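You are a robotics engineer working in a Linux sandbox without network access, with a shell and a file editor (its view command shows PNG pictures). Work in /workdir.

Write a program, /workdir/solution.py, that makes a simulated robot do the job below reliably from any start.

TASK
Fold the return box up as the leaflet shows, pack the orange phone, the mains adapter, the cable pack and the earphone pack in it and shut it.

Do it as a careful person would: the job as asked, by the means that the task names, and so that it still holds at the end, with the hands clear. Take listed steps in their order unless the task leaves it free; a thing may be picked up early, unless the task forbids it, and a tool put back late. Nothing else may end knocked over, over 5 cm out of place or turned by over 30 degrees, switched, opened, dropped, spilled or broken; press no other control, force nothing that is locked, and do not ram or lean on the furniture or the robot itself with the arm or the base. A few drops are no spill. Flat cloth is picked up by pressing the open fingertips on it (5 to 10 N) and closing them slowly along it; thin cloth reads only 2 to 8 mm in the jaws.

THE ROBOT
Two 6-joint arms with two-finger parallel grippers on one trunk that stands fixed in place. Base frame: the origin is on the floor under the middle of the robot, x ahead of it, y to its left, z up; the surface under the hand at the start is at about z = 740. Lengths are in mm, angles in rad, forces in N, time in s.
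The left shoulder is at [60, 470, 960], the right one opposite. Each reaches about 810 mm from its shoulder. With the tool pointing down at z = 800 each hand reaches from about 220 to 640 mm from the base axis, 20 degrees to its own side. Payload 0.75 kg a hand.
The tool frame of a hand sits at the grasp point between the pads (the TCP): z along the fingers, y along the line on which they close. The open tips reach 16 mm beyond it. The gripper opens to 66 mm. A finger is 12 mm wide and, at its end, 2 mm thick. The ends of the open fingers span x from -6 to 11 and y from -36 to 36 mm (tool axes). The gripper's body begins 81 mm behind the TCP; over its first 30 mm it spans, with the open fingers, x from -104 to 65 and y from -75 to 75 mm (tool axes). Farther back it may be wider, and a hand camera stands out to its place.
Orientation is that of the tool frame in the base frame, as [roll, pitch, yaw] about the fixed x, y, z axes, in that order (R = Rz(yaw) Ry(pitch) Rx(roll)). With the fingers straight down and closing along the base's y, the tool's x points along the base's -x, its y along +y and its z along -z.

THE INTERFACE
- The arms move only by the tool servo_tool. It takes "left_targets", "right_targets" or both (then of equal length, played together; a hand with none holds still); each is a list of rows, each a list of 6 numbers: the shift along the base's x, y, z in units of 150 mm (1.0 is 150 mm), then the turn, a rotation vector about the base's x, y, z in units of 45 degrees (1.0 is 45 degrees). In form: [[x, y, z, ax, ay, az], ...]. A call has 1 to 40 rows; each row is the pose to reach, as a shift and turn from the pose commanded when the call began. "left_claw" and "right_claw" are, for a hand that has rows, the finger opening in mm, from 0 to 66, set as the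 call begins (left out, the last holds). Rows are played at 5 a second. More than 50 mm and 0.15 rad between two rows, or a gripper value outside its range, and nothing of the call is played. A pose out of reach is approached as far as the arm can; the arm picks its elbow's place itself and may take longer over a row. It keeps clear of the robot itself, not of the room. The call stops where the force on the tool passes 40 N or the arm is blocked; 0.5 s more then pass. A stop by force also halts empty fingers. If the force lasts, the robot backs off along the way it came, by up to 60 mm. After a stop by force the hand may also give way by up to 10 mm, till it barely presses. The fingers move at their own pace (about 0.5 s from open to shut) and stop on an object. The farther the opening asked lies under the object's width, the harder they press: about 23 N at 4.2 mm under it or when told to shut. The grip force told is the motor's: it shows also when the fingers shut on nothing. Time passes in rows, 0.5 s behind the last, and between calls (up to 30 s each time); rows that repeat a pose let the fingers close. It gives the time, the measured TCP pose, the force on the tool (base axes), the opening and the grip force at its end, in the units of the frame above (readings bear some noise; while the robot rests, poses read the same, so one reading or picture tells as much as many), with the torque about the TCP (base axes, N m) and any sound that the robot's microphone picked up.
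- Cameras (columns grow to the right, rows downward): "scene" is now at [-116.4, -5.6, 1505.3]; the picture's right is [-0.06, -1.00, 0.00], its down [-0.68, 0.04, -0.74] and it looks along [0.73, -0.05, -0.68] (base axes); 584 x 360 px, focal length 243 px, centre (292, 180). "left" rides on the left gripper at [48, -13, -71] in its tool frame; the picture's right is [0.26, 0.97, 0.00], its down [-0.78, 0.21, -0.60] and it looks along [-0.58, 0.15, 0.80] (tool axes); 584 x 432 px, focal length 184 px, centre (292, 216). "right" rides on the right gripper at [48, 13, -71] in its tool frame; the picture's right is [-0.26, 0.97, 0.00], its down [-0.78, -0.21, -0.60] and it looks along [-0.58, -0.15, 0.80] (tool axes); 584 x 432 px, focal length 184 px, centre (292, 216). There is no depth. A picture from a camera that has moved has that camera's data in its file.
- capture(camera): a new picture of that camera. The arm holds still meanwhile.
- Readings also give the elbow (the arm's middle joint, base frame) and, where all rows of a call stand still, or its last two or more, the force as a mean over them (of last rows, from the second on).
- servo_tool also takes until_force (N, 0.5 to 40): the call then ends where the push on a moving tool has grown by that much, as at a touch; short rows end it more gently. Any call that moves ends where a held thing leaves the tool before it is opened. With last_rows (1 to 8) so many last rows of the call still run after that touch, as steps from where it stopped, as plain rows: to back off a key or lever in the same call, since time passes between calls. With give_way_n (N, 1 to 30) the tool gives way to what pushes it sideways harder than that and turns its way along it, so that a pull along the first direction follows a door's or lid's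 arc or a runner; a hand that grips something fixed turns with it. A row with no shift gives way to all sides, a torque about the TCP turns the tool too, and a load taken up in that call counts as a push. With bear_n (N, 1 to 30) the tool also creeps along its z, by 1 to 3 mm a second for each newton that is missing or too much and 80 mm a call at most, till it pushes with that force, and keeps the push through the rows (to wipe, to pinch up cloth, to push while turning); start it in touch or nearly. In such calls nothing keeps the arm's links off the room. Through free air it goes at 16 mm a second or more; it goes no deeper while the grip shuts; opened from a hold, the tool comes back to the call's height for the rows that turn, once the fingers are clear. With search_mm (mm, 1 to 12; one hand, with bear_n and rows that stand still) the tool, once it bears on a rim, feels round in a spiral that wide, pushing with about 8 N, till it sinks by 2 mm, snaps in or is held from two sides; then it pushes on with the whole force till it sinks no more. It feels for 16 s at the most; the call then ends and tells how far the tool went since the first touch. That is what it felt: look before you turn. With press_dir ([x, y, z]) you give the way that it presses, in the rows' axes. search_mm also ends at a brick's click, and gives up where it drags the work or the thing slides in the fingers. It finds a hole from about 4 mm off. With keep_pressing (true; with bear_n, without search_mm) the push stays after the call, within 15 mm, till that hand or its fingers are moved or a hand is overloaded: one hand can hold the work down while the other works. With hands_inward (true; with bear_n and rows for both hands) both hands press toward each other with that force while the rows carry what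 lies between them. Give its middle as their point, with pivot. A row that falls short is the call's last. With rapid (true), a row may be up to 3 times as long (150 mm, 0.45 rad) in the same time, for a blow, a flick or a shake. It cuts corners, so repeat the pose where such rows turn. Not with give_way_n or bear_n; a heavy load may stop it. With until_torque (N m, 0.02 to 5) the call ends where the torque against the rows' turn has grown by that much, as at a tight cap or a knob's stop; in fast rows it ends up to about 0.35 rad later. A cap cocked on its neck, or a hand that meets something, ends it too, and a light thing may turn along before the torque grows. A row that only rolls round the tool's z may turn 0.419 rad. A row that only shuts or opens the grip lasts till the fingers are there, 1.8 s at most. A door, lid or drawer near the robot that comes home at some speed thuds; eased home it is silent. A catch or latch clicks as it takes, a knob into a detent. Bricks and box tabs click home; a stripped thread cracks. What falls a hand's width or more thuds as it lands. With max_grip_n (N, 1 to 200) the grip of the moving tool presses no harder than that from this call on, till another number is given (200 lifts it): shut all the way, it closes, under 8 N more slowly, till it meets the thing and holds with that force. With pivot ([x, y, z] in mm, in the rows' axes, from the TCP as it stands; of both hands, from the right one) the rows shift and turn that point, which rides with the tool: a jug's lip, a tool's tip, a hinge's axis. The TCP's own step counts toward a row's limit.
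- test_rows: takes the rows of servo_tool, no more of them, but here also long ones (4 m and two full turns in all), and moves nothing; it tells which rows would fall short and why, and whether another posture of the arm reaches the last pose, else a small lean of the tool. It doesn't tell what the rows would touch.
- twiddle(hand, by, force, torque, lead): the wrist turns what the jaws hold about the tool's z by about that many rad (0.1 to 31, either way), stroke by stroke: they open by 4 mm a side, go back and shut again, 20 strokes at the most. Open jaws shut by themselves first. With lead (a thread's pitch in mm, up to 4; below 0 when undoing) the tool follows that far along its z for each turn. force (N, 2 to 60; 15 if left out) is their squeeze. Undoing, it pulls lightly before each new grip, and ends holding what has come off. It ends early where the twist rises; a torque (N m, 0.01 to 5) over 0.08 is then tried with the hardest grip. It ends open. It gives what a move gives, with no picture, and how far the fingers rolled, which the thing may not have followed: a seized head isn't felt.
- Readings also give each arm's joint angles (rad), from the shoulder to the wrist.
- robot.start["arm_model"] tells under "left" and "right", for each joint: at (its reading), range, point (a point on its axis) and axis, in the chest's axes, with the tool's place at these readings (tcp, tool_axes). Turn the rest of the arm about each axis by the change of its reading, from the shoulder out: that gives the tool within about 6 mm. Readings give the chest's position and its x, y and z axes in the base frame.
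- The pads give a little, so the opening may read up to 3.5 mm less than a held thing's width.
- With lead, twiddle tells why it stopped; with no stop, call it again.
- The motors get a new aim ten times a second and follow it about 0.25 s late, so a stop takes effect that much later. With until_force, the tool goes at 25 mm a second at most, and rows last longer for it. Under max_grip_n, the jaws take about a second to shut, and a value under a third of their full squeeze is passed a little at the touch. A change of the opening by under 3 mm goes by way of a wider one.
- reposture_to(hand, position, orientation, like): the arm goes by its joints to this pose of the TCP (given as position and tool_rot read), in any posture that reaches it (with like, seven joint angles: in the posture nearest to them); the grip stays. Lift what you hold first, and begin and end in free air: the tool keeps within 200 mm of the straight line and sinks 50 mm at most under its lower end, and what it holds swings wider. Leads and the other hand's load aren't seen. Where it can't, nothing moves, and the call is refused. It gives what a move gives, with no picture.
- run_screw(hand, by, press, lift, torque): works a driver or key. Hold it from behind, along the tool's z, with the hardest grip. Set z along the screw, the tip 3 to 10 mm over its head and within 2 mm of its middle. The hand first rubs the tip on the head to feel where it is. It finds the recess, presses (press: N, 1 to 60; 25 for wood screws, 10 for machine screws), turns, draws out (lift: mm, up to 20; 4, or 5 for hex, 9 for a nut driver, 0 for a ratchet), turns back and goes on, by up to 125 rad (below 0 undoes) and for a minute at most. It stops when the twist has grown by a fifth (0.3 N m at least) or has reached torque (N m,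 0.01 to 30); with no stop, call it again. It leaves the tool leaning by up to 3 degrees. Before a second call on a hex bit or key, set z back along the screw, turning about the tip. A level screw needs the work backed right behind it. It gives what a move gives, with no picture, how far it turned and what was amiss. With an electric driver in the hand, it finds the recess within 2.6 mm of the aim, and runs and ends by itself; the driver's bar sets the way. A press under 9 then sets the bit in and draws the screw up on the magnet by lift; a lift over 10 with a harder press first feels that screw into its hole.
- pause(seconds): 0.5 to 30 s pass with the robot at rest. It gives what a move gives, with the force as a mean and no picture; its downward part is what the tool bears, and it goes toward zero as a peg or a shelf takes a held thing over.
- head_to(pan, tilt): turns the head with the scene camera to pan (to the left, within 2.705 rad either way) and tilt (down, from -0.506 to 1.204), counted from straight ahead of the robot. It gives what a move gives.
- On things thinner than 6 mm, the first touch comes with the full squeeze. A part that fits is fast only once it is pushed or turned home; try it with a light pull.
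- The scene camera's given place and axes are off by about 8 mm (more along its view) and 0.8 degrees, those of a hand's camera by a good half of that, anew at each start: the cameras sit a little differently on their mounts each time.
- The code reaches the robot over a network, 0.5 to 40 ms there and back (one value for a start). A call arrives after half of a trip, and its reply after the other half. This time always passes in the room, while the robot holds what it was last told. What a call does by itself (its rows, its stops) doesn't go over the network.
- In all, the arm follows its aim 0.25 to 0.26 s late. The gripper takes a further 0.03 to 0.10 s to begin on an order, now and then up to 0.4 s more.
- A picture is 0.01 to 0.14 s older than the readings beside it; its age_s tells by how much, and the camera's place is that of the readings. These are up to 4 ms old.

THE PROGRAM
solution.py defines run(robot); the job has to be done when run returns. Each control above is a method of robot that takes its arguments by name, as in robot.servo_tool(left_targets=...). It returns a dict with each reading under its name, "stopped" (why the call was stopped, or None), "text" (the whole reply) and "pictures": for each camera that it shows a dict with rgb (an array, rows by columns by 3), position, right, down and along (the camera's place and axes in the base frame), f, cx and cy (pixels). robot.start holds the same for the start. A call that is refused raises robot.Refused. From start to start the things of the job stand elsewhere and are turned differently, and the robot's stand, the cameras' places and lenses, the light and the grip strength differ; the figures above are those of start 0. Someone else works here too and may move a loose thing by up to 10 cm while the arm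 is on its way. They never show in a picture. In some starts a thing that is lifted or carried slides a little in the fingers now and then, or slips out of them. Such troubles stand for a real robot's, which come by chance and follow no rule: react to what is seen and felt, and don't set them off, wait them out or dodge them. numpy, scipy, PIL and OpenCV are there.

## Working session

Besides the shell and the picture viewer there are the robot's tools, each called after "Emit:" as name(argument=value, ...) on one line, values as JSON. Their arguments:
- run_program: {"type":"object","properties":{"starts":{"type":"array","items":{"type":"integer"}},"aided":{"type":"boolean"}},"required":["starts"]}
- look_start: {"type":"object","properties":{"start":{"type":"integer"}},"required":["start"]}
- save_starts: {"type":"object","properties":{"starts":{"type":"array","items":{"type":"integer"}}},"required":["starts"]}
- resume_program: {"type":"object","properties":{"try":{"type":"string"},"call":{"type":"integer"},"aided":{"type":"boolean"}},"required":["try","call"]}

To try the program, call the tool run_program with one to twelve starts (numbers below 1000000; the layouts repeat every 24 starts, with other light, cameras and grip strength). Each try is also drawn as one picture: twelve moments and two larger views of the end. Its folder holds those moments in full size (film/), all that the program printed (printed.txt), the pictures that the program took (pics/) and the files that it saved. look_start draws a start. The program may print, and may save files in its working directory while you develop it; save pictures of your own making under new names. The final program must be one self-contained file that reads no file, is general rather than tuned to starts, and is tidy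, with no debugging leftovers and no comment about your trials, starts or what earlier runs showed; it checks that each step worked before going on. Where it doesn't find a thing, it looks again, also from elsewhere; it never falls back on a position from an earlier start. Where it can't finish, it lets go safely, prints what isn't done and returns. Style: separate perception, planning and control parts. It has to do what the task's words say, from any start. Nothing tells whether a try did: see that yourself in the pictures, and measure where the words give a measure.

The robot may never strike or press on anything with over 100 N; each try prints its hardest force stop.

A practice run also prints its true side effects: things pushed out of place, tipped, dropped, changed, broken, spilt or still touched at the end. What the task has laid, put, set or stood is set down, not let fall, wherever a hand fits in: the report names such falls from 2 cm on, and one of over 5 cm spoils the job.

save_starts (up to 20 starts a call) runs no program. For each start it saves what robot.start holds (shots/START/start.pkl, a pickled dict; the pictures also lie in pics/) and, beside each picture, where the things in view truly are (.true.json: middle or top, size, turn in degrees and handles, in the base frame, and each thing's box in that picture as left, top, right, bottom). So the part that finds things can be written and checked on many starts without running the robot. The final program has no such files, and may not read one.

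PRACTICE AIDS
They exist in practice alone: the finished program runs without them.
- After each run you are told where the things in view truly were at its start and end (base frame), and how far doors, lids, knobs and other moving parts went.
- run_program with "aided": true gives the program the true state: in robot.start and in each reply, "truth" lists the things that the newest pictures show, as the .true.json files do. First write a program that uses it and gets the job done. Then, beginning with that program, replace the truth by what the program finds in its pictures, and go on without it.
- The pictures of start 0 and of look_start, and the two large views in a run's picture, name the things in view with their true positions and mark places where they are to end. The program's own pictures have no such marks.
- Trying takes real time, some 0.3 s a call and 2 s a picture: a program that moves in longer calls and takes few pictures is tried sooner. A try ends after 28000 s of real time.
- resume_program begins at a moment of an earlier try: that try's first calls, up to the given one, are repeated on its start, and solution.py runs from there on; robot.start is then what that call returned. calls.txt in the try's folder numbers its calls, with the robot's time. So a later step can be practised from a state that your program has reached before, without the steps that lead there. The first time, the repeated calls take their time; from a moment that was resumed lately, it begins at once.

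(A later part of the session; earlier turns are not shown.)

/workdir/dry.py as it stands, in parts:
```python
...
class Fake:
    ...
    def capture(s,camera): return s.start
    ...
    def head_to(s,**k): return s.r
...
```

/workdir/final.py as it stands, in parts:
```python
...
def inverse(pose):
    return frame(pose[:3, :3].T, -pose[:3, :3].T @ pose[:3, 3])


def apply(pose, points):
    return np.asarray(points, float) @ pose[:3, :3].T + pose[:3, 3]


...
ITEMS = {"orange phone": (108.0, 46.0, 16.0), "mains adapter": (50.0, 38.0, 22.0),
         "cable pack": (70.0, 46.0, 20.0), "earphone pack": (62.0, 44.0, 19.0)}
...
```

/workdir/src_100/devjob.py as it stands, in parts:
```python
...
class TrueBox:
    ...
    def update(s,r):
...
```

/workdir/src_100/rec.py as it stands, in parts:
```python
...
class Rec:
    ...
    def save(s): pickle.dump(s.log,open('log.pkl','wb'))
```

View /workdir/v/a.png

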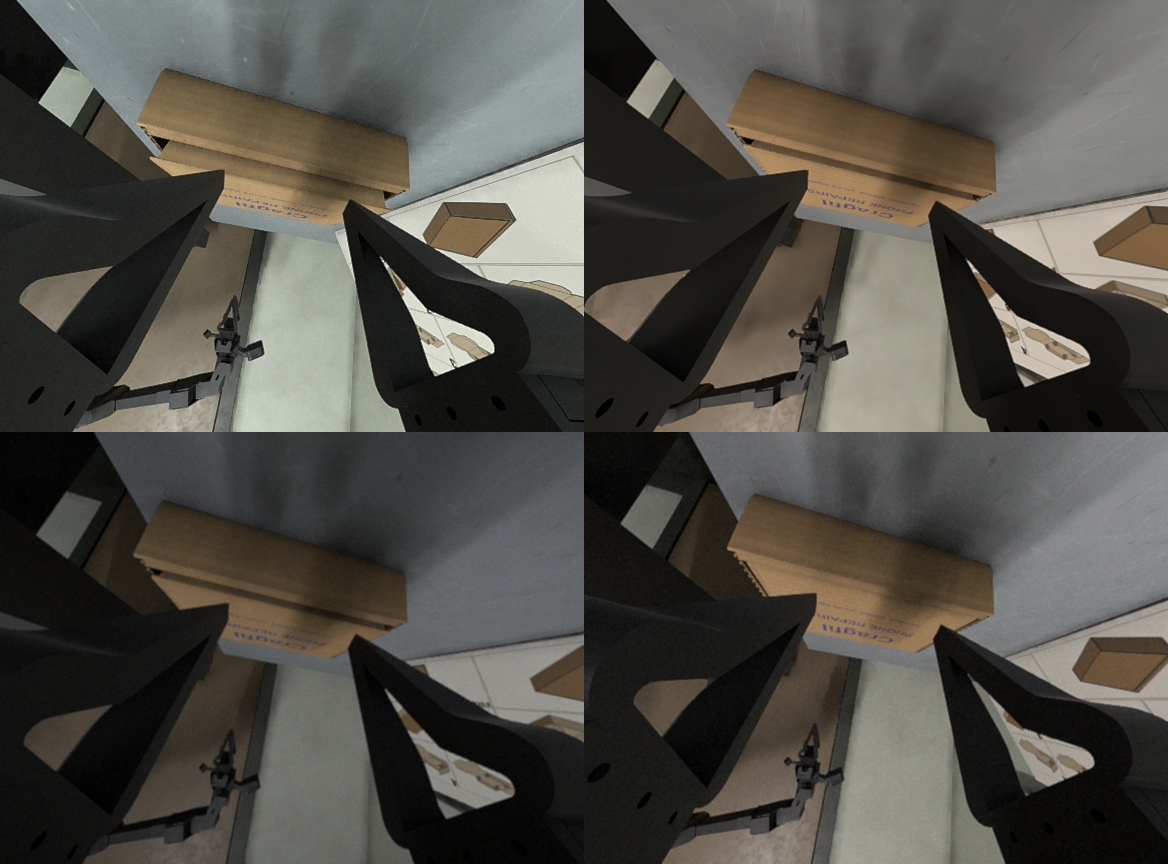

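```bash
cd /workdir && ls runs/100_start309/pics | grep png | tail -14; grep -n "" runs/100_start309/calls.txt | tail -75 | awk '{printf "%s %s %s | ", $1,$2,$4}'; python - <<'E'
from PIL import Image
import glob
fs=sorted(glob.glob('runs/100_start309/pics/*.png'))[-10:-4]
print(fs)
o=Image.new('RGB',(584*3,432*2))
for i,f in enumerate(fs): o.paste(Image.open(f).convert('RGB'),((i%3)*584,(i//3)*432))
o.save('v/a.png')
E
cat src/packer.py; grep -n "SLOTS" -A12 src/layout.py | head -120
```

```text
702_left.png
710_scene.png
712_left.png
714_left.png
719_left.png
727_scene.png
730_left.png
737_scene.png
740_left.png
758_left.png
766_left.png
784_scene.png
787_left.png
790_scene.png
665:665 991.5 servo_tool | 666:666 993.0 servo_tool | 667:667 994.5 servo_tool | 668:668 999.2 servo_tool | 669:669 999.2 capture | 670:670 1000.7 servo_tool | 671:671 1002.3 servo_tool | 672:672 1003.6 servo_tool | 673:673 1004.9 servo_tool | 674:674 1006.6 servo_tool | 675:675 1007.7 servo_tool | 676:676 1011.9 servo_tool | 677:677 1011.9 capture | 678:678 1016.1 servo_tool | 679:679 1017.1 servo_tool | 680:680 1017.1 capture | 681:681 1018.9 servo_tool | 682:682 1020.2 servo_tool | 683:683 1026.6 servo_tool | 684:684 1027.9 servo_tool | 685:685 1029.4 servo_tool | 686:686 1032.0 servo_tool | 687:687 1032.0 capture | 688:688 1036.1 servo_tool | 689:689 1037.4 servo_tool | 690:690 1037.4 capture | 691:691 1039.5 servo_tool | 692:692 1040.6 servo_tool | 693:693 1041.5 servo_tool | 694:694 1045.5 servo_tool | 695:695 1048.6 servo_tool | 696:696 1050.0 servo_tool | 697:697 1051.2 servo_tool | 698:698 1052.3 servo_tool | 699:699 1053.5 servo_tool | 700:700 1054.6 servo_tool | 701:701 1055.7 servo_tool | 702:702 1056.8 servo_tool | 703:703 1057.5 servo_tool | 704:704 1058.9 servo_tool | 705:705 1060.6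 servo_tool | 706:706 1064.5 servo_tool | 707:707 1065.4 servo_tool | 708:708 1065.5 capture | 709:709 1067.7 servo_tool | 710:710 1069.1 servo_tool | 711:711 1070.4 servo_tool | 712:712 1071.7 servo_tool | 713:713 1072.6 servo_tool | 714:714 1074.1 servo_tool | 715:715 1075.5 servo_tool | 716:716 1075.5 capture | 717:717 1076.7 servo_tool | 718:718 1077.8 servo_tool | 719:719 1078.7 servo_tool | 720:720 1079.6 servo_tool | 721:721 1080.5 servo_tool | 722:722 1081.4 servo_tool | 723:723 1082.3 servo_tool | 724:724 1084.0 servo_tool | 725:725 1084.9 servo_tool | 726:726 1086.4 servo_tool | 727:727 1087.3 servo_tool | 728:728 1088.8 servo_tool | 729:729 1095.3 pause | 730:730 1096.2 servo_tool | 731:731 1098.4 servo_tool | 732:732 1102.3 servo_tool | 733:733 1102.3 capture | 734:734 1109.1 servo_tool | 735:735 1110.5 servo_tool | 736:736 1110.5 capture | 737:737 1111.5 servo_tool | 738:738 1115.5 servo_tool | 739:739 1115.5 capture | ['runs/100_start309/pics/719_left.png', 'runs/100_start309/pics/727_scene.png', 'runs/100_start309/pics/730_left.png', 'runs/100_start309/pics/737_scene.png', 'runs/100_start309/pics/740_left.png', 'runs/100_start309/pics/758_left.png']
from hands import *

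LOW_CARRY, OVER_WALL = 30.0, 88.0


class Packer:
    """Picks the items up and sets them down, and carries them no higher than it must."""

    def __init__(self, hands):
        self.hands, self.arms, self.eyes, self.box = hands, hands.arms, hands.eyes, hands.box

    def move(self, hand, poses, speed=30.0, **options):
        starts = [self.arms[hand].goal] + poses
        self.arms.follow({hand: [p for a, b in zip(starts, poses) for p in line(a, b, speed)]}, **options)

    def pick(self, name, hand, choose):
        """Look at the item from above till it stays where it was seen, then take it. Return the grip."""
        arm, height = self.arms[hand], 85.0
        arm.contact = np.array([TIP_X, 0.0, TIP_Z])
        for _ in range(6):
            pose = self.eyes.items[name]
            grip = choose(name, pose, hand, arm.chain)
            if grip is None:
                raise Trouble(f"the {name} lies too far out")
            self.move(hand, [raised(grip.tool, height)], claws={hand: WIDE})
            if not self.eyes.see_item(hand, name):
                raise Trouble(f"the {name} is not where it was")
            stayed = np.linalg.norm(self.eyes.items[name][:2, 3] - pose[:2, 3]) < 14
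            if stayed and height < 85:
                break
            height = 85.0 if not stayed else 58.0 if in_box(pose) else 38.0
        grip = choose(name, self.eyes.items[name], hand, arm.chain) or grip
        opening = min(WIDE, grip.width + (10 if in_box(pose) else 20))
        self.move(hand, [raised(grip.tool, height - 8)], 10.0, claws={hand: opening})
        self.move(hand, [grip.tool], 8.0, touch=[hand])
        if arm.pose()[2, 3] > grip.tool[2, 3] + 7:
            raise Trouble(f"a finger came down on the {name}")
        self.arms.follow({hand: []}, {hand: 0.0}, touch=[hand], rest=3)
        if abs(arm.opening - grip.width + 1) > 5:
            raise Trouble(f"the {name} is not in the grip")
        self.arms.carrying = True
        self.eyes.items.pop(name)
        return grip

    def holds(self, grip):
        return self.arms[grip.hand].opening > grip.width - 8

    def carry(self, grip, poses, speed=22.0):
        """Take the item through these poses; if the hand is stopped on the way, set it down where it is."""
        try:
            self.move(grip.hand, [grip.tool_for(pose) for pose in poses], speed)
        except Trouble:
            self.arms.follow({grip.hand: []}, touch=[grip.hand], rest=3)
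            if self.holds(grip):
                self.arms.touch_down([grip.hand], 90.0)
            raise
        if not self.holds(grip):
            raise Trouble(f"the {grip.name} slipped out")

    def regauge(self, grip):
        """The item may have slid between the fingers."""
        tool = self.arms[grip.hand].pose()
        held = tool @ grip.in_hand
        slid = self.eyes.see_held(grip.hand, grip.name, upright(*held[:2, 3], heading(held[:3, 0]), held[2, 3]))
        grip.in_hand = grip.in_hand @ frame(None, (slid, 0, 0))

    def put(self, grip, pose):
        hand, arm = grip.hand, self.arms[grip.hand]
        self.carry(grip, [raised(pose, 10.0)], 12.0)
        self.arms.carrying = False
        self.move(hand, [raised(grip.tool_for(pose), -0.5)], 4.0, touch=[hand])
        self.arms.follow({hand: []}, {hand: arm.opening + 8}, touch=[hand], rest=2)
        self.eyes.items[grip.name] = pose
        self.move(hand, [raised(arm.goal, 60.0)], 14.0)

    def set_aside(self, name, keep_clear):
        """Move an item to the nearest free place outside these ground cells."""
        hand, table = nearer_hand(self.eyes.items[name]), self.eyes.table
        bare = table.bare | (footprint(item_corners(name, self.eyes.items[name]), 20.0) & (clearance(table.top) > 6))
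        for other, pose in self.eyes.items.items():
            bare &= ~footprint(item_corners(other, pose), 8.0) | (other == name)
        grip = self.pick(name, hand, any_grip)
        lift = OVER_WALL if in_box(grip.item) else LOW_CARRY
        for_fingers = bare | box_footprint([self.box.place], {}, 20.0)
        spot = free_spot(grip, bare & ~keep_clear, for_fingers, self.arms[hand].chain)
        spot = grip.item if spot is None else spot
        self.carry(grip, [raised(grip.item, lift), raised(spot, lift)])
        self.put(grip, spot)

    def pack(self, name, hand):
        grip = self.pick(name, hand, packing_grip)
        slot = slot_pose(name, self.box.place, hand)
        if in_box(grip.item):
            way = [raised(grip.item, LOW_CARRY)]
        else:
            gate = gate_pose(name, self.box.place, hand)
            way = [raised(grip.item, LOW_CARRY), raised(gate, LOW_CARRY), raised(gate, OVER_WALL)]
        self.carry(grip, way + [raised(slot, OVER_WALL - 35 * (len(way) == 1))])
        self.regauge(grip)
        slot = slot_pose(name, self.box.place, hand)
        self.carry(grip, [raised(slot, 50.0)], 14.0)
        self.put(grip, slot)
12:SLOTS = {"earphone pack": ((-41.0, 32.0), 19.0), "cable pack": ((37.0, 32.0), -22.0),
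13-         "orange phone": ((-27.0, -23.0), 12.0), "mains adapter": ((57.0, -23.0), -4.0)}
14-
15-
16-def survey_poses(hand, centre):
17-    """Poses from which a hand's camera sees the flat blank from many sides."""
18-    side = frame(np.diag([-1.0, 1 if hand == "left" else -1, 1]),
19-                 [np.clip(centre[0], 370, 420), np.clip(centre[1], -40, 40), TABLE_Z])
20-    views = (((0, 120, 110), (0, 10), EY), ((110, 60, 90), (7, 25), EY), ((-100, 70, 100), (-7, 36), EY),
21-             ((70, 60, 100), (5, 30), EX), ((90, 110, 100), (25, 0), EX - 0.5 * EY))
22-    return [Stance(*view).pose(side, hand)[0] for view in views]
23-
24-
--
99:    grip = Grip(name, pose, hand, SLOTS[name][1])
100-    return grip if reachable(chain, grip.tool) else None
101-
102-
103-def any_grip(name, pose, hand, chain):
104-    """The most upright grip that the arm reaches."""
105-    length = ITEMS[name][0]
106-    ways = [(lean + 1.5 * abs(twist) + 3 * abs(tilt) + along + 12 * endwise, along, (lean, tilt), twist, endwise)
107-            for lean in (8, 20, 32, 44) for tilt in (0, -9, 9) for twist in (0, -14, 14, -26, 26)
108-            for endwise in ((False, True) if length < 56 else (False,))
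109-            for along in (0.0, ITEMS[name][endwise] / 2 - 12)]
110-    for spare in (12.0, 3.0):
111-        for _, *way in sorted(ways):
--
132:            later = Grip(grip.name, pose, grip.hand, SLOTS[grip.name][1])
133-            if (at_cells(finger_room, grip.fingertips(tool, grip.width + 8)).min() > 0
134-                    and tool[:3, 0] @ unit(outward) < 0.5
135-                    and reachable(chain, tool) and reachable(chain, later.tool, 25.0, 0.36)):
136-                return pose
137-    return None
138-
139-
140-def slot_pose(name, place, hand):
141-    """The item's pose in the box, with its x on the shoulder's side."""
142:    (x, y), _ = SLOTS[name]
143-    sign = np.sign(place[:2, 0] @ (SHOULDERS[hand] - place[:3, 3])[:2])
144-    middle = apply(place, [sign * x, y, HALF_CARD])
145-    return upright(*middle[:2], heading(sign * place[:3, 0]), middle[2])
146-
147-
148-def lies_inside(name, pose, place, slack=0.0):
149-    """Whether the item lies on the base and leaves room for the wings and the flap."""
150-    x, y, _ = apply(inverse(place), item_corners(name, pose)).T
151-    return np.abs(x).max() < 93 + slack and -60 - slack < y.min() and y.max() < 80
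152-
153-
154-def gate_pose(name, place, hand):
```

View /workdir/v/a.png

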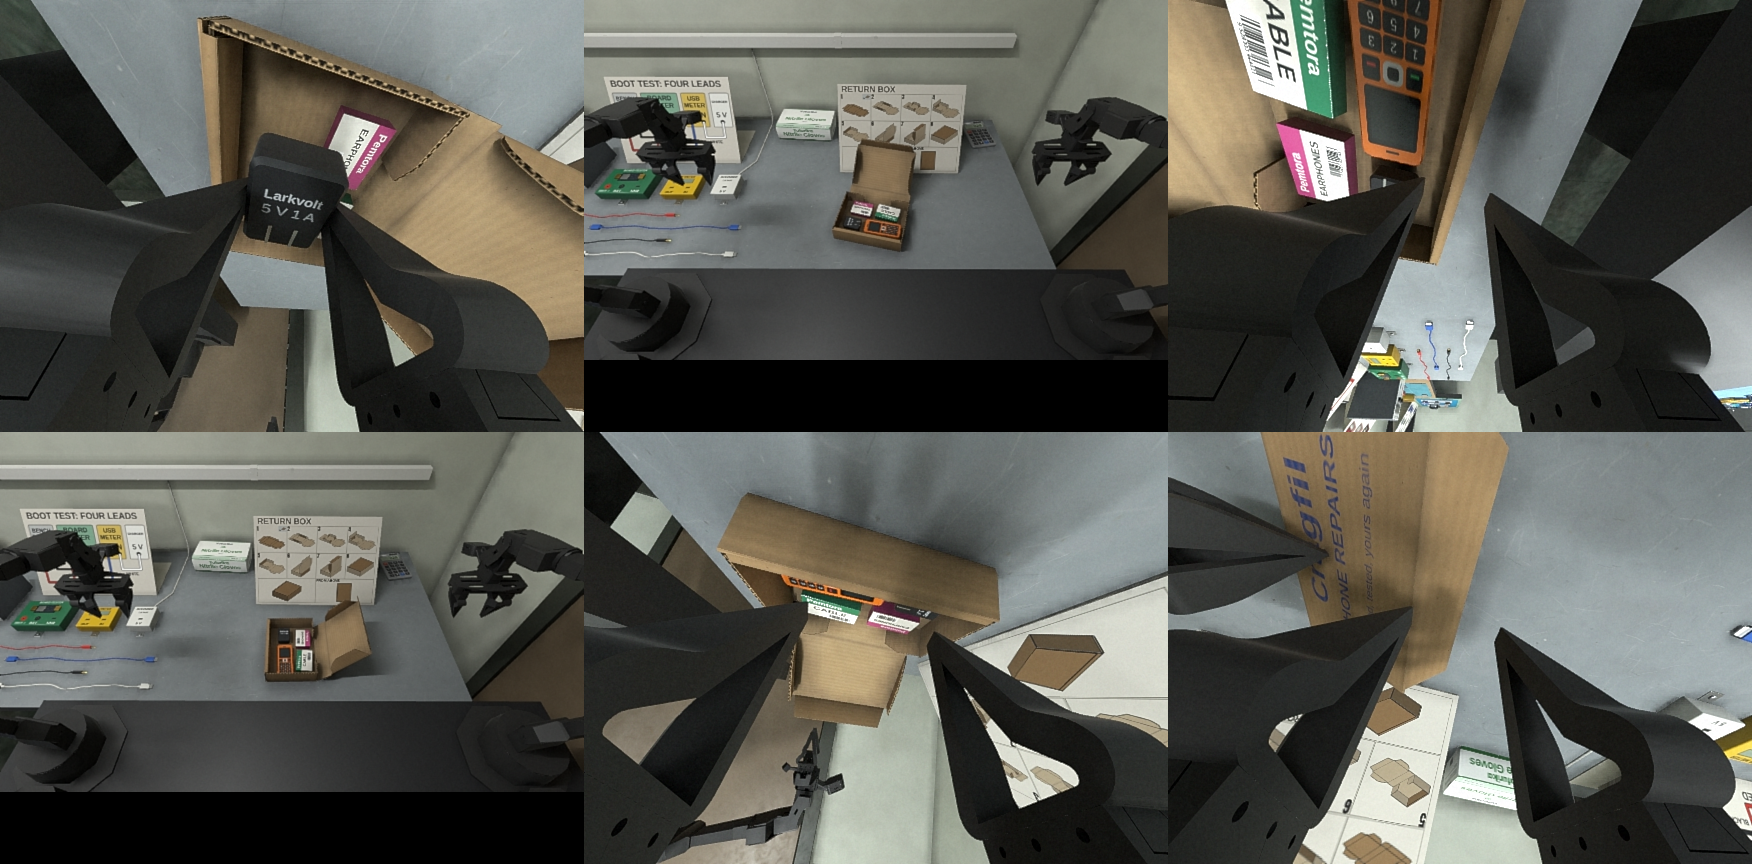

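```bash
cd /workdir && cat src/blank.py | head -120; sed -n 1,14p src/layout.py; cat src/devjob.py | head -70; grep -n "ITEMS *=" -A5 src/*.py
```

```text
from kin import *

TABLE_Z = 740.0
HALF_CARD = 1.5
CREASE_RATE = 1.85      # N mm for each rad and each mm of crease
CREASE_KEEPS = 0.62     # the part of a held fold that stays
CREASE_PLAY = 15.0      # degrees that a crease bends without taking a set
EX, EY = np.eye(3)[:2]
SIDES = {"near": 1, "far": -1}
ITEMS = {"orange phone": (108.0, 46.0, 16.0), "mains adapter": (50.0, 38.0, 22.0),
         "cable pack": (70.0, 46.0, 20.0), "earphone pack": (62.0, 44.0, 19.0)}


class Panel:
    """One panel of the blank, in the flat blank's frame: x to the near side, y to the lid."""

    def __init__(self, parent, hinge, outward, outline):
        self.parent = parent
        self.hinge = np.array([*hinge, 0.0])
        self.outward = np.array([*outward, 0.0])
        self.axis = np.cross(self.outward, UP)
        self.outline = np.array(outline, float)
        corners = np.c_[self.outline, np.zeros(len(outline))] - self.hinge
        self.length = float((corners @ self.outward).max())
        self.width = float(np.ptp(corners @ self.axis))


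def both_halves(half):
    return half + [(-x, y) for x, y in reversed(half)]


def cut_blank():
    panels = {
        "base": Panel(None, (0, 0), (0, 1), both_halves([(99, -74), (99, 74)])),
        "front wall": Panel("base", (0, -74), (0, -1), both_halves([(100.5, -123), (100.5, -74)])),
        "wall top": Panel("front wall", (0, -123), (0, -1), both_halves([(96.5, -130), (96.5, -123)])),
        "inner wall": Panel("wall top", (0, -130), (0, -1), both_halves([(94, -176.3), (96.5, -130)])),
        "back wall": Panel("base", (0, 74), (0, 1), both_halves([(99, 74), (99, 123)])),
        "lid": Panel("back wall", (0, 123), (0, 1), both_halves([(94.5, 123), (94.5, 261)])),
        "flap": Panel("lid", (0, 261), (0, 1), both_halves([(89.5, 261), (78.5, 301)])),
    }
    parts = {
        "side": ("base", (99, 0), (1, 0), [(99, -70.75), (148.6, -70.75), (148.6, 70.75), (99, 70.75)]),
        "front ear": ("side", (124, -70.75), (0, -1),
                      [(102.3, -129.7), (136.5, -129.7), (147, -109), (147, -70.75), (102.3, -70.75)]),
        "back ear": ("side", (124, 70.75), (0, 1),
                     [(102.3, 70.75), (147, 70.75), (147, 107.5), (136.5, 126.7), (102.3, 126.7)]),
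        "wing": ("lid", (94.5, 192), (1, 0), [(94.5, 129.5), (103, 132), (111, 137.5), (118, 145), (124, 153.5),
                                              (136, 174), (136, 238.5), (94.5, 254)]),
    }
    for side, sign in SIDES.items():
        for name, (parent, hinge, outward, outline) in parts.items():
            flip = np.array([sign, 1])
            parent = f"{side} side" if parent == "side" else parent
            panels[f"{side} {name}"] = Panel(parent, flip * hinge, flip * outward, (flip * np.array(outline))[::sign])
    return panels


PANELS = cut_blank()
FRONT = ["front wall", "wall top", "inner wall"]
CREASES = [name for name, panel in PANELS.items() if panel.parent]
LOCKED = {"front wall": 90.0, "wall top": 84.0, "inner wall": 96.0, "near side": 89.0, "far side": 89.0,
          "near front ear": 90.0, "far front ear": 90.0}
TABS = (36.0, 73.0)     # the span in x of the inner wall's tabs


def carried_by(name):
    """The panel and all that hang on it."""
    return [name] + [n for child, panel in PANELS.items() if panel.parent == name for n in carried_by(child)]


def folded(angles):
    """For each panel, the frame that takes its flat points to where the angles (degrees) put them."""
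    frames = {"base": np.eye(4)}
    for name, panel in PANELS.items():
        if panel.parent:
            turn = panel.axis * np.radians(angles.get(name, 0.0))
            frames[name] = frames[panel.parent] @ turn_about(panel.hinge, turn)
    return frames


def box_corners(place, angles, name):
    outline = PANELS[name].outline
    return apply(place @ folded(angles)[name], np.c_[outline, np.zeros(len(outline))])


def item_corners(name, pose, margin=0.0):
    """An item's frame lies under its middle, with x along its length."""
    length, width, height = np.add(ITEMS[name], [2 * margin, 2 * margin, 0])
    return apply(pose, block((-length / 2, length / 2), (-width / 2, width / 2), (0, height)))


def rest_after(angle):
    """Where a crease comes to rest after it was held at this angle."""
    return CREASE_KEEPS * max(angle - CREASE_PLAY + 4, 0.0)


def crease_torque(name, angle, rest):
    """N mm that it takes to bring a crease to this angle."""
    bend = np.clip(angle - rest, 0, CREASE_PLAY)
    return CREASE_RATE * PANELS[name].width * np.radians(bend)
from plan import *
from things import *

PARKING = {hand: frame(np.diag([-1.0, 1, -1]), [334, side * 430, 986]) for hand, side in zip(HANDS, (1, -1))}
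NEAREST_EDGE = 249.0    # nearer than this, a hand at the blank's edge would meet the trunk
LID_SHIFT = 130.0
PACKING_TURN = 75.0
GRIP_HEIGHT, GRIP_LEAN = 5.0, 12.0
FOLDED = {**{name: 90.0 for name in CREASES}, "back wall": 0.0, "lid": 0.0, "flap": 0.0}

# For each item: its middle in the box (x toward the hand that packs it) and the grip's place along it.
SLOTS = {"earphone pack": ((-41.0, 32.0), 19.0), "cable pack": ((37.0, 32.0), -22.0),
         "orange phone": ((-27.0, -23.0), 12.0), "mains adapter": ((57.0, -23.0), -4.0)}

from dev import *
from hands import *
import os,glob,time
NAMES={'front wall':'front wall','wall top':'wall top','inner wall':'inner wall','back wall':'back wall','lid':'lid','lid flap':'flap'}
for a,b in (('side','side'),('front ear','front ear'),('back ear','back ear'),('lid wing','wing')):
    NAMES['right '+a]='near '+b; NAMES['left '+a]='far '+b
def abbr(n): return ''.join(w[0] for w in n.split()).upper() if ' ' in n and 'wing' not in n else n[0]+'w' if 'wing' in n else n
class TrueBox:
    def __init__(s): s.angles={n:0. for n in PANELS if n!='base'}; s.place=None; s.items={}; s.seen=[]
    def update(s,r):
        T=truth(r); b=T.get('return box')
        for n,t in T.items():
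            if 'size' in t and 'centre' in t and n!='return box': s.items[n]=t
        if not b: return
        flip=abs(b['yaw'])<90
        def nm(n):
            n=NAMES[n]
            return n.replace('near','@').replace('far','near').replace('@','far') if flip else n
        parts={nm(n[11:]):t for n,t in T.items() if 'now' in t and n[11:] in NAMES}; s.seen=list(parts)
        for n,t in parts.items(): s.angles[n]=t['now']
        F=folded(s.angles); yaw=np.radians(b['yaw']); M=np.diag([-1. if flip else 1,1,1])
        P=[np.zeros(3)]+[apply(F[PANELS[n].parent],PANELS[n].hinge) for n in parts if PANELS[n].parent in list(parts)+['base'] and 'ear' not in n and 'wing' not in n]
        Q=[b['centre']]+[t['pivot'] for n,t in parts.items() if PANELS[n].parent in list(parts)+['base'] and 'ear' not in n and 'wing' not in n]
        P=(np.array(P)@M)[:,:2]; Q=np.array(Q)[:,:2]; p,q=P-P.mean(0),Q-Q.mean(0)
        yaw=np.arctan2((p[:,0]*q[:,1]-p[:,1]*q[:,0]).sum()+3000*np.sin(yaw),(p*q).sum()+3000*np.cos(yaw)); R=rot([0,0,yaw])
        s.place=frame(R@M,[*(Q.mean(0)-R[:2,:2]@P.mean(0)),741.5]); s.yaw=np.degrees(yaw)%360; s.tilt=b['tilt']; s.z=b['centre'][2]
    def __str__(s): return f"[{s.place[0,3]:.0f} {s.place[1,3]:.0f} {s.yaw:.1f}"+(f" t{s.tilt} z{s.z:.0f}" if s.tilt else '')+"] "+' '.join(f'{abbr(n)}{v:.0f}'+('' if n in s.seen else '?') for n,v in s.angles.items() if abs(v)>.6)
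def staged(Job,stages):
    def run(robot):
        rec=Rec(robot); first=0; base=0
        if os.path.exists('/workdir/from.txt'):
            r,name=open('/workdir/from.txt').read().split()
            job,base=pickle.load(open(glob.glob('/workdir/runs/'+r+'*')[0]+f'/{name}.snap','rb')); job.__class__=Job; job.robot=job.arms.robot=rec; job.hands.__dict__={**Hands(job.arms,job.box).__dict__,**job.hands.__dict__}; first=stages.index(name)+1
        else: job=Job(rec)
        try:
            for name in stages[first:]:
                getattr(job,name)(); say('==',name,'call',base+rec.n,'clock',job.arms.reply['clock'],'out',job.box)
                job.robot=job.arms.robot=None; pickle.dump((job,base+rec.n),open(f'{name}.snap','wb')); job.robot=job.arms.robot=rec
        except Exception:
            import traceback; say(traceback.format_exc(-4)); job.rep('failed')
        finally: rec.save(); robot.head_to(pan=2.0, tilt=-0.5)
    return run
src/blank.py:10:ITEMS = {"orange phone": (108.0, 46.0, 16.0), "mains adapter": (50.0, 38.0, 22.0),
src/blank.py-11-         "cable pack": (70.0, 46.0, 20.0), "earphone pack": (62.0, 44.0, 19.0)}
src/blank.py-12-
src/blank.py-13-
src/blank.py-14-class Panel:
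src/blank.py-15-    """One panel of the blank, in the flat blank's frame: x to the near side, y to the lid."""
```

```bash
cd /workdir && for d in runs/09[0-8]_*; do [ -f $d/out.txt ] && grep -q "== shut" $d/out.txt && { echo -n "$(basename $d) "; tail -2 $d/out.txt | tr '\n' ' ' | sed 's/END//g; s/FW[0-9?]* WT[0-9?]* IW[0-9?]*//; s/[NF]S[0-9?]*//g; s/[NF][FB]E[0-9?]*//g; s/  */ /g'; echo; }; done; sed -n 60,165p src/layout.py
```

```text
090_start148  [380 5 180.0] BW87 lid92? flap88 nw100? fw100? ora[ 29. -17. 10.] mai[-57. -22. 12.] cab[37. 44. 12.] ear[-45. 36. 10.] 
090_start149  [378 3 181.2] BW88 lid94? flap86 nw100? fw100? ora[ 28. -18. 10.] mai[-55. -20. 12.] cab[47. 43. 12.] ear[-38. 37. 10.] 
090_start150  [371 9 181.6] BW88 lid93? flap87 nw100? fw100? ora[ 29. -17. 10.] mai[-57. -20. 12.] cab[40. 45. 12.] ear[-35. 36. 10.] 
090_start151  [383 1 181.7] BW88? lid94? flap85 nw100? fw100? ora[ 28. -16. 10.] mai[-53. -20. 12.] cab[44. 44. 12.] ear[-37. 38. 10.] 
090_start156  [372 6 180.8] BW87 lid91? flap88 nw100? fw100? ora[ 31. -17. 10.] mai[-55. -21. 12.] cab[38. 44. 12.] ear[-39. 37. 10.] 
090_start157  [380 1 180.4] BW87 lid92? flap88 nw100? fw100? ora[ 27. -14. 10.] mai[-57. -21. 12.] cab[47. 45. 12.] ear[-50. 38. 10.] 
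090_start166  [374 10 181.5] BW88 lid93? flap86 nw100? fw100? ora[ 26. -16. 10.] mai[-55. -21. 12.] cab[42. 44. 12.] ear[-46. 38. 10.] 
098_start151  [385 0 181.6] BW88 lid92? flap87 nw100? fw100? ora[ 29. -15. 10.] mai[-53. -20. 12.] cab[43. 45. 12.] ear[-34. 37. 10.] 
098_start152  [381 0 180.8] BW87 lid91? flap88 nw100? fw100? ora[ 31. -16. 10.] mai[-53. -21. 12.] cab[40. 44. 12.] ear[-38. 38. 10.] 
098_start153  [368 -10 358.4] BW88 lid93? flap87 nw100? fw100? ora[-28. -16. 10.] mai[ 55. -20. 12.] cab[-41. 44. 12.] ear[41. 39. 10.] 
098_start155  [382 12 181.6] BW88 lid92? flap87 nw100? fw100? ora[ 28. -16. 10.] mai[-57. -20. 12.] cab[41. 45. 12.] ear[-42. 38. 10.] 
098_start161  [380 3 181.6] BW87 lid92? flap88 nw100? fw99? ora[ 31. -17. 10.] mai[-54. -18. 12.] cab[42. 44. 12.] ear[-43. 40. 10.] 
098_start302  [415 -4 181.2] BW87 lid92? flap88 nw100? fw100? ora[ 26. -17. 10.] mai[-59. -20. 12.] cab[45. 44. 12.] ear[-37. 38. 10.] 
098_start303  [375 -2 359.2] BW88 lid92? flap87 nw100? fw100? ora[-28. -18. 10.] mai[ 56. -21. 12.] cab[-39. 45. 12.] ear[51. 39. 10.] 
098_start304  [379 -4 179.7] BW87 lid92? flap87 nw100? fw99? ora[ 27. -16. 10.] mai[-61. -22. 12.] cab[40. 44. 12.] ear[-44. 36. 10.] 
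098_start305  [377 -4 181.1] BW89 lid93? flap87 nw100? fw100? ora[ 31. -17. 10.] mai[-55. -21. 12.] cab[41. 45. 12.] ear[-38. 38. 10.] 
098_start306  [381 -2 180.5] BW88 lid93? flap87 nw101? fw100? ora[ 27. -16. 10.] mai[-57. -19. 12.] cab[43. 44. 12.] ear[-39. 38. 10.] 
098_start307  [370 0 181.2] BW87 lid92? flap88 nw100? fw100? ora[ 28. -16. 10.] mai[-56. -19. 12.] cab[42. 45. 12.] ear[-38. 39. 10.] 
    count = int((np.linalg.norm(move[:3]) + 200 * abs(move[5])) / step) + 1
    return [displaced(start, move * (k + 1) / count) for k in range(count)]


def nearer_hand(pose):
    return min(HANDS, key=lambda hand: np.linalg.norm(SHOULDERS[hand] - pose[:3, 3]))


def toward_shoulder(pose, hand):
    """The same item's frame, with its x on the shoulder's side."""
    return pose if pose[:2, 0] @ (SHOULDERS[hand] - pose[:3, 3])[:2] > 0 else pose @ upright(0, 0, np.pi, 0)


def reachable(chain, pose, spare=12.0, bend=0.25):
    return all(chain.spare_reach(p) > spare and chain.wrist_bend(p) > bend for p in (pose, raised(pose, 50)))


class Grip:
    """A way to take an item: the tool's pose, and the item's pose once the fingers have squared it."""

    def __init__(self, name, pose, hand, along, lean=(GRIP_LEAN, 0.0), twist=0.0, endwise=False):
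        self.name, self.hand = name, hand
        self.width = ITEMS[name][0 if endwise else 1]
        quarter = upright(0, 0, np.pi / 2 * endwise, 0)
        held = toward_shoulder(pose @ quarter, hand) @ turn_about((along, 0, 0), UP * np.radians(twist))
        height = GRIP_HEIGHT + self.width / 2 * np.sin(np.radians(abs(lean[1]))) * 0.7
        self.tool = Stance((along, 0, height), lean, EX, fixed=True).pose(held, hand)[0]
        self.item = held @ inverse(quarter)
        self.in_hand = inverse(self.tool) @ self.item

    def tool_for(self, pose):
        return pose @ inverse(self.in_hand)

    def fingertips(self, tool, opening):
        return apply(tool, block((-6, 14), (-opening / 2 - 6, opening / 2 + 6), TIP_Z))


def packing_grip(name, pose, hand, chain):
    """The grip with which the item can go into its slot; None if it lies too far out for that."""
    grip = Grip(name, pose, hand, SLOTS[name][1])
    return grip if reachable(chain, grip.tool) else None


def any_grip(name, pose, hand, chain):
    """The most upright grip that the arm reaches."""
    length = ITEMS[name][0]
    ways = [(lean + 1.5 * abs(twist) + 3 * abs(tilt) + along + 12 * endwise, along, (lean, tilt), twist, endwise)
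            for lean in (8, 20, 32, 44) for tilt in (0, -9, 9) for twist in (0, -14, 14, -26, 26)
            for endwise in ((False, True) if length < 56 else (False,))
            for along in (0.0, ITEMS[name][endwise] / 2 - 12)]
    for spare in (12.0, 3.0):
        for _, *way in sorted(ways):
            grip = Grip(name, pose, hand, *way)
            if reachable(chain, grip.tool, spare):
                return grip
    return None


def free_spot(grip, free, bare, chain):
    """The nearest pose for a held item that lies on free ground and from which it can be packed later."""
    room, finger_room = clearance(free), clearance(bare)
    length, width, _ = ITEMS[grip.name]
    outline = block(np.linspace(-length / 2, length / 2, 5), (-width / 2, width / 2), 0)
    cells = GROUND[room > width / 2][::2]
    spots = [(np.linalg.norm(cell - grip.item[:2, 3]) + 25 * abs(turn), *cell, turn)
             for cell in cells for turn in np.radians(np.arange(-90, 91, 22.5))]
    for margin in (14.0, 5.0):
        for _, x, y, turn in sorted(spots)[:12000]:
            pose = upright(x, y, heading(grip.item[:3, 0]) + turn, TABLE_Z)
            if at_cells(room, apply(pose, outline)).min() < margin:
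                continue
            tool, outward = grip.tool_for(pose), (pose[:3, 3] - SHOULDERS[grip.hand]) * [1, 1, 0]
            later = Grip(grip.name, pose, grip.hand, SLOTS[grip.name][1])
            if (at_cells(finger_room, grip.fingertips(tool, grip.width + 8)).min() > 0
                    and tool[:3, 0] @ unit(outward) < 0.5
                    and reachable(chain, tool) and reachable(chain, later.tool, 25.0, 0.36)):
                return pose
    return None


def slot_pose(name, place, hand):
    """The item's pose in the box, with its x on the shoulder's side."""
    (x, y), _ = SLOTS[name]
    sign = np.sign(place[:2, 0] @ (SHOULDERS[hand] - place[:3, 3])[:2])
    middle = apply(place, [sign * x, y, HALF_CARD])
    return upright(*middle[:2], heading(sign * place[:3, 0]), middle[2])


def lies_inside(name, pose, place, slack=0.0):
    """Whether the item lies on the base and leaves room for the wings and the flap."""
    x, y, _ = apply(inverse(place), item_corners(name, pose)).T
    return np.abs(x).max() < 93 + slack and -60 - slack < y.min() and y.max() < 80


def gate_pose(name, place, hand):
    """Where an item waits beside the box before it goes over the side wall."""
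    slot = slot_pose(name, place, hand)
    sign = np.sign(slot[:3, 0] @ place[:3, 0])
    return frame(slot[:3, :3], apply(place, [sign * (125 + ITEMS[name][0] / 2), -10, -HALF_CARD]))
```

```bash
cd /workdir && cat > solution.py <<'E'
import sys; sys.path.insert(0,"/workdir/src")
from devjob import *
def run(robot):
    B=TrueBox()
    r=robot.capture(camera="scene"); B.update(r); r=robot.capture(camera="scene"); B.update(r)
    print(B)
    for n,t in B.items.items():
        if n in ITEMS: print(n, apply(inverse(B.place),t['centre']).round(1), t['size'], round((t['yaw']-B.yaw+45)%90-45,1), t['tilt'])
    robot.head_to(pan=2.0,tilt=-0.5)
E
```

```text
(no output)
```

Emit:
resume_program(try="100_start309", call=687, aided=true)

```text
start 309: the program ran to its end; ended at 1034 s after 3 calls; force stops 0; side effects: none; picture: runs/101_start309/film.png
truly, at the start (base frame, mm): return box middle [417.0, 4.0, 741.0], turned 179.0 degrees; orange phone middle [276.0, 238.0, 748.0], turned 0.0 degrees; return box inside top [417.0, 2.0, 743.0], turned 179.0 degrees; mains adapter middle [376.0, 264.0, 751.0], turned 45.0 degrees; cable pack middle [525.0, -358.0, 750.0], turned -6.0 degrees; earphone pack middle [333.0, -378.0, 749.0], turned 145.0 degrees; return box inner wall middle [420.0, 158.0, 741.0], turned to -0.0 degrees (shut 90.0, open 0.0); return box wall top middle [419.0, 131.0, 741.0], turned to -0.0 degrees (shut 90.0, open 0.0); return box front wall middle [419.0, 103.0, 741.0], turned to -0.0 degrees (shut 90.0, open 0.0); return box right front ear middle [295.0, 106.0, 741.0], turned to -0.0 degrees (shut 90.0, open 0.0); return box right lid wing middle [300.0, -189.0, 741.0], turned to 0.0 degrees (shut 90.0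, open 0.0); return box lid flap middle [412.0, -277.0, 741.0], turned to 0.0 degrees (shut 90.0, open 0.0); return box lid middle [413.0, -188.0, 741.0], turned to 0.0 degrees (shut 90.0, open 0.0); return box left front ear middle [542.0, 102.0, 741.0], turned to -0.0 degrees (shut 90.0, open 0.0); return box right side middle [293.0, 6.0, 741.0], turned to 0.0 degrees (shut 90.0, open 0.0); return box back wall middle [415.0, -95.0, 741.0], turned to -0.0 degrees (shut 90.0, open 0.0)
truly, at the end (base frame, mm): return box middle [378.0, 2.0, 741.0], turned -179.0 degrees; orange phone middle [342.0, 21.0, 751.0], turned -87.0 degrees; return box inside top [378.0, 1.0, 743.0], turned -179.0 degrees; mains adapter middle [434.0, 26.0, 754.0], turned -89.0 degrees; blue plug middle [350.0, 428.0, 744.0], turned 0.0 degrees; white plug middle [260.0, 413.0, 744.0], turned 0.0 degrees; return box lid flap middle [382.0, -196.0, 893.0], turned to 64.0 degrees (shut 90.0, open 0.0); black plug middle [305.0, 625.0, 745.0], turned 0.0 degrees; return box lid middle [382.0, -156.0, 824.0], turned to 6.5 degrees (shut 90.0, open 0.0); return box left lid wing middle [472.0, -143.0, 838.0], turned to 100.3 degrees (shut 90.0, open 0.0); return box back wall middle [380.0, -90.0, 757.0], turned to 40.4 degrees (shut 90.0, open 0.0); return box wall top middle [376.0, 73.0, 791.0], turned to 81.3 degrees (shut 90.0, open 0.0); return box front wall middle [376.0, 77.0, 766.0], turned to 89.5 degrees (shut 90.0, open 0.0); return box right front ear middle [306.0, 72.0, 767.0], turned to 89.6 degrees (shut 90.0, open 0.0); return box inner wall middle [377.0, 70.0, 767.0], turned to 97.8 degrees (shut 90.0, open 0.0); return box left front ear middle [447.0, 75.0, 767.0],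 turned to 89.6 degrees (shut 90.0, open 0.0)
truly, parts that move: return box inner wall turns from 90 (shut) to 0 (open) degrees: -0 at the start, -0 to 107.1 on the way, 97.8 at the end; return box wall top turns from 90 (shut) to 0 (open) degrees: -0 at the start, -0 to 97.1 on the way, 81.3 at the end; return box front wall turns from 90 (shut) to 0 (open) degrees: -0 at the start, -0.1 to 91.4 on the way, 89.5 at the end; return box right front ear turns from 90 (shut) to 0 (open) degrees: -0 at the start, -27.7 to 148.5 on the way, 89.6 at the end; return box right lid wing turns from 90 (shut) to 0 (open) degrees: 0 at the start, 0 to 172 on the way, 100.4 at the end; return box lid flap turns from 90 (shut) to 0 (open) degrees: 0 at the start, 0 to 118.4 on the way, 64 at the end; return box lid turns from 90 (shut) to 0 (open) degrees: 0 at the start, -0.5 to 20.1 on the way, 6.5 at the end; return box left front ear turns from 90 (shut) to 0 (open) degrees: -0 at the start, -20.5 to 147.6 on the way, 89.6 at the end
[378 2 181.3] WT81 BW40 lid6 flap64 NBE89 nw100 fw100
orange phone [ 35.7 -19.6   9.5] [46.0, 108.0, 16.0] 1.7 0
mains adapter [-56.3 -22.5  12.5] [38.0, 50.0, 22.0] -0.3 0
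cable pack [40.1 38.3 11.5] [70.0, 46.0, 20.0] -5.3 0
earphone pack [-41.9  37.2  10.5] [62.0, 44.0, 19.0] -2.3 0
```

```bash
cd /workdir; cat src/eyes.py
```

```text
from things import *


class Eyes:
    """Takes the pictures, and keeps track of the box, the items and the table."""

    HEAD_POSES = ((0.0, 0.85), (0.25, 0.9), (-0.25, 0.9), (0.0, 0.7))

    def __init__(self, robot, arms):
        self.robot, self.arms = robot, arms
        self.box = Tracker(robot.start, arms)
        self.table, self.scene, self.head = None, None, None
        self.items, self.last_seen, self.ruled_out = {}, {}, {}

    def take(self, camera):
        picture = self.robot.capture(camera=camera)["pictures"][camera]
        return self.box.view(camera, picture, [item_corners(name, pose, 2.0) for name, pose in self.items.items()])

    def follow_box(self, view, shift):
        """Fit the box to a view. True if it fits, False if not, None if too little of it is in sight."""
        for slid in (shift, 12.0):
            self.box.loosen(slid)
            seen = self.box.update(view)
            if seen is not False:
                break
        for hand in HANDS:
            self.arms[hand].recalibrate(self.box.state[self.box.JOINTS[hand]])
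        return seen

    def look(self, camera, shift=3.0):
        return self.follow_box(self.take(camera), shift)

    def scenes(self):
        """Views of the whole table, each from another pose of the head."""
        for pan, tilt in self.HEAD_POSES:
            if self.head != (pan, tilt):
                self.robot.head_to(pan=pan, tilt=tilt)
                self.head = pan, tilt
            self.scene = self.take("scene")
            yield self.scene

    def find_blank(self):
        return any(self.box.find_blank(view) for view in self.scenes())

    def find_box(self, shift):
        """Find the box again after it was worked on or moved."""
        spots = [self.box.state[self.box.PLACE].copy()]
        return any(self.follow_box(view, shift) or self.box.find(view, spots, 140, 1.0) for view in self.scenes())

    def read_table(self):
        beside = box_footprint([self.box.place], self.box.angles, 40.0)
        self.table = Table(self.scene, beside | self.table.bare if self.table else beside, self.table)
        self.box.outline.table_edge = self.table.edge

    def floors(self, view):
        """The heights at which an item may lie, each with its part of the ground grid and of the picture."""
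        base = box_corners(self.box.place, {}, "base")
        panels, inside = np.zeros((2, *view.light.shape), np.uint8)
        for name in PANELS:
            view.fill(panels, box_corners(self.box.place, self.box.angles, name))
        view.fill(inside, np.vstack([base, base + 30 * UP]))
        top = (clearance(self.table.top) > 6) & ~footprint(base) & (GROUND[..., 0] < 720)
        return ((TABLE_Z, top, (panels == 0) & self.table.pixels(view)),
                (TABLE_Z + 2 * HALF_CARD, footprint(base), inside > 0))

    def search(self, view, name, within=True):
        """Look for an item, first on the floor on which it last lay."""
        former = self.items.get(name, self.last_seen.get(name))
        others = [footprint(item_corners(other, pose)) for other, pose in self.items.items() if other != name]
        for floor, cells, pixels in self.floors(view)[::-1 if former is not None and in_box(former) else 1]:
            cells = cells & within & ~np.any(others, 0)
            pose = find_item(view, name, cells, pixels, floor, former) if cells.any() else None
            if pose is not None:
                self.items[name] = pose
                return True
        return False

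    def find_items(self, names):
        """Find the items in the last scene view, or else in new ones; return those that stay unseen."""
        self.last_seen.update({name: self.items.pop(name) for name in names if name in self.items})
        within = {name: np.logical_not(self.ruled_out.pop(name, False)) for name in names}
        missing = [name for name in names if not self.search(self.scene, name, within[name])]
        for view in self.scenes() if missing else ():
            self.follow_box(view, 1.0)
            missing = [name for name in missing if not self.search(view, name, within[name])]
            if not missing:
                break
        return missing

    def see_item(self, hand, name):
        """Refine an item's pose with a hand's camera, searching farther out if it has been moved."""
        view = self.take(hand)
        self.follow_box(view, 0.5)
        distance = np.linalg.norm(GROUND - self.items[name][:2, 3], axis=2)
        if self.search(view, name, distance < 35) or self.search(view, name, distance < 150):
            return True
        self.ruled_out[name] = distance < 25
        return False

    def see_held(self, hand, name, pose):
        """How far a level item that should be at pose has slid along itself in the hand."""
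        self.items[name] = pose
        view = self.take(hand)
        if not self.follow_box(view, 1.5):
            self.find_box(8.0)
        return slid_by(view, name, pose)
```

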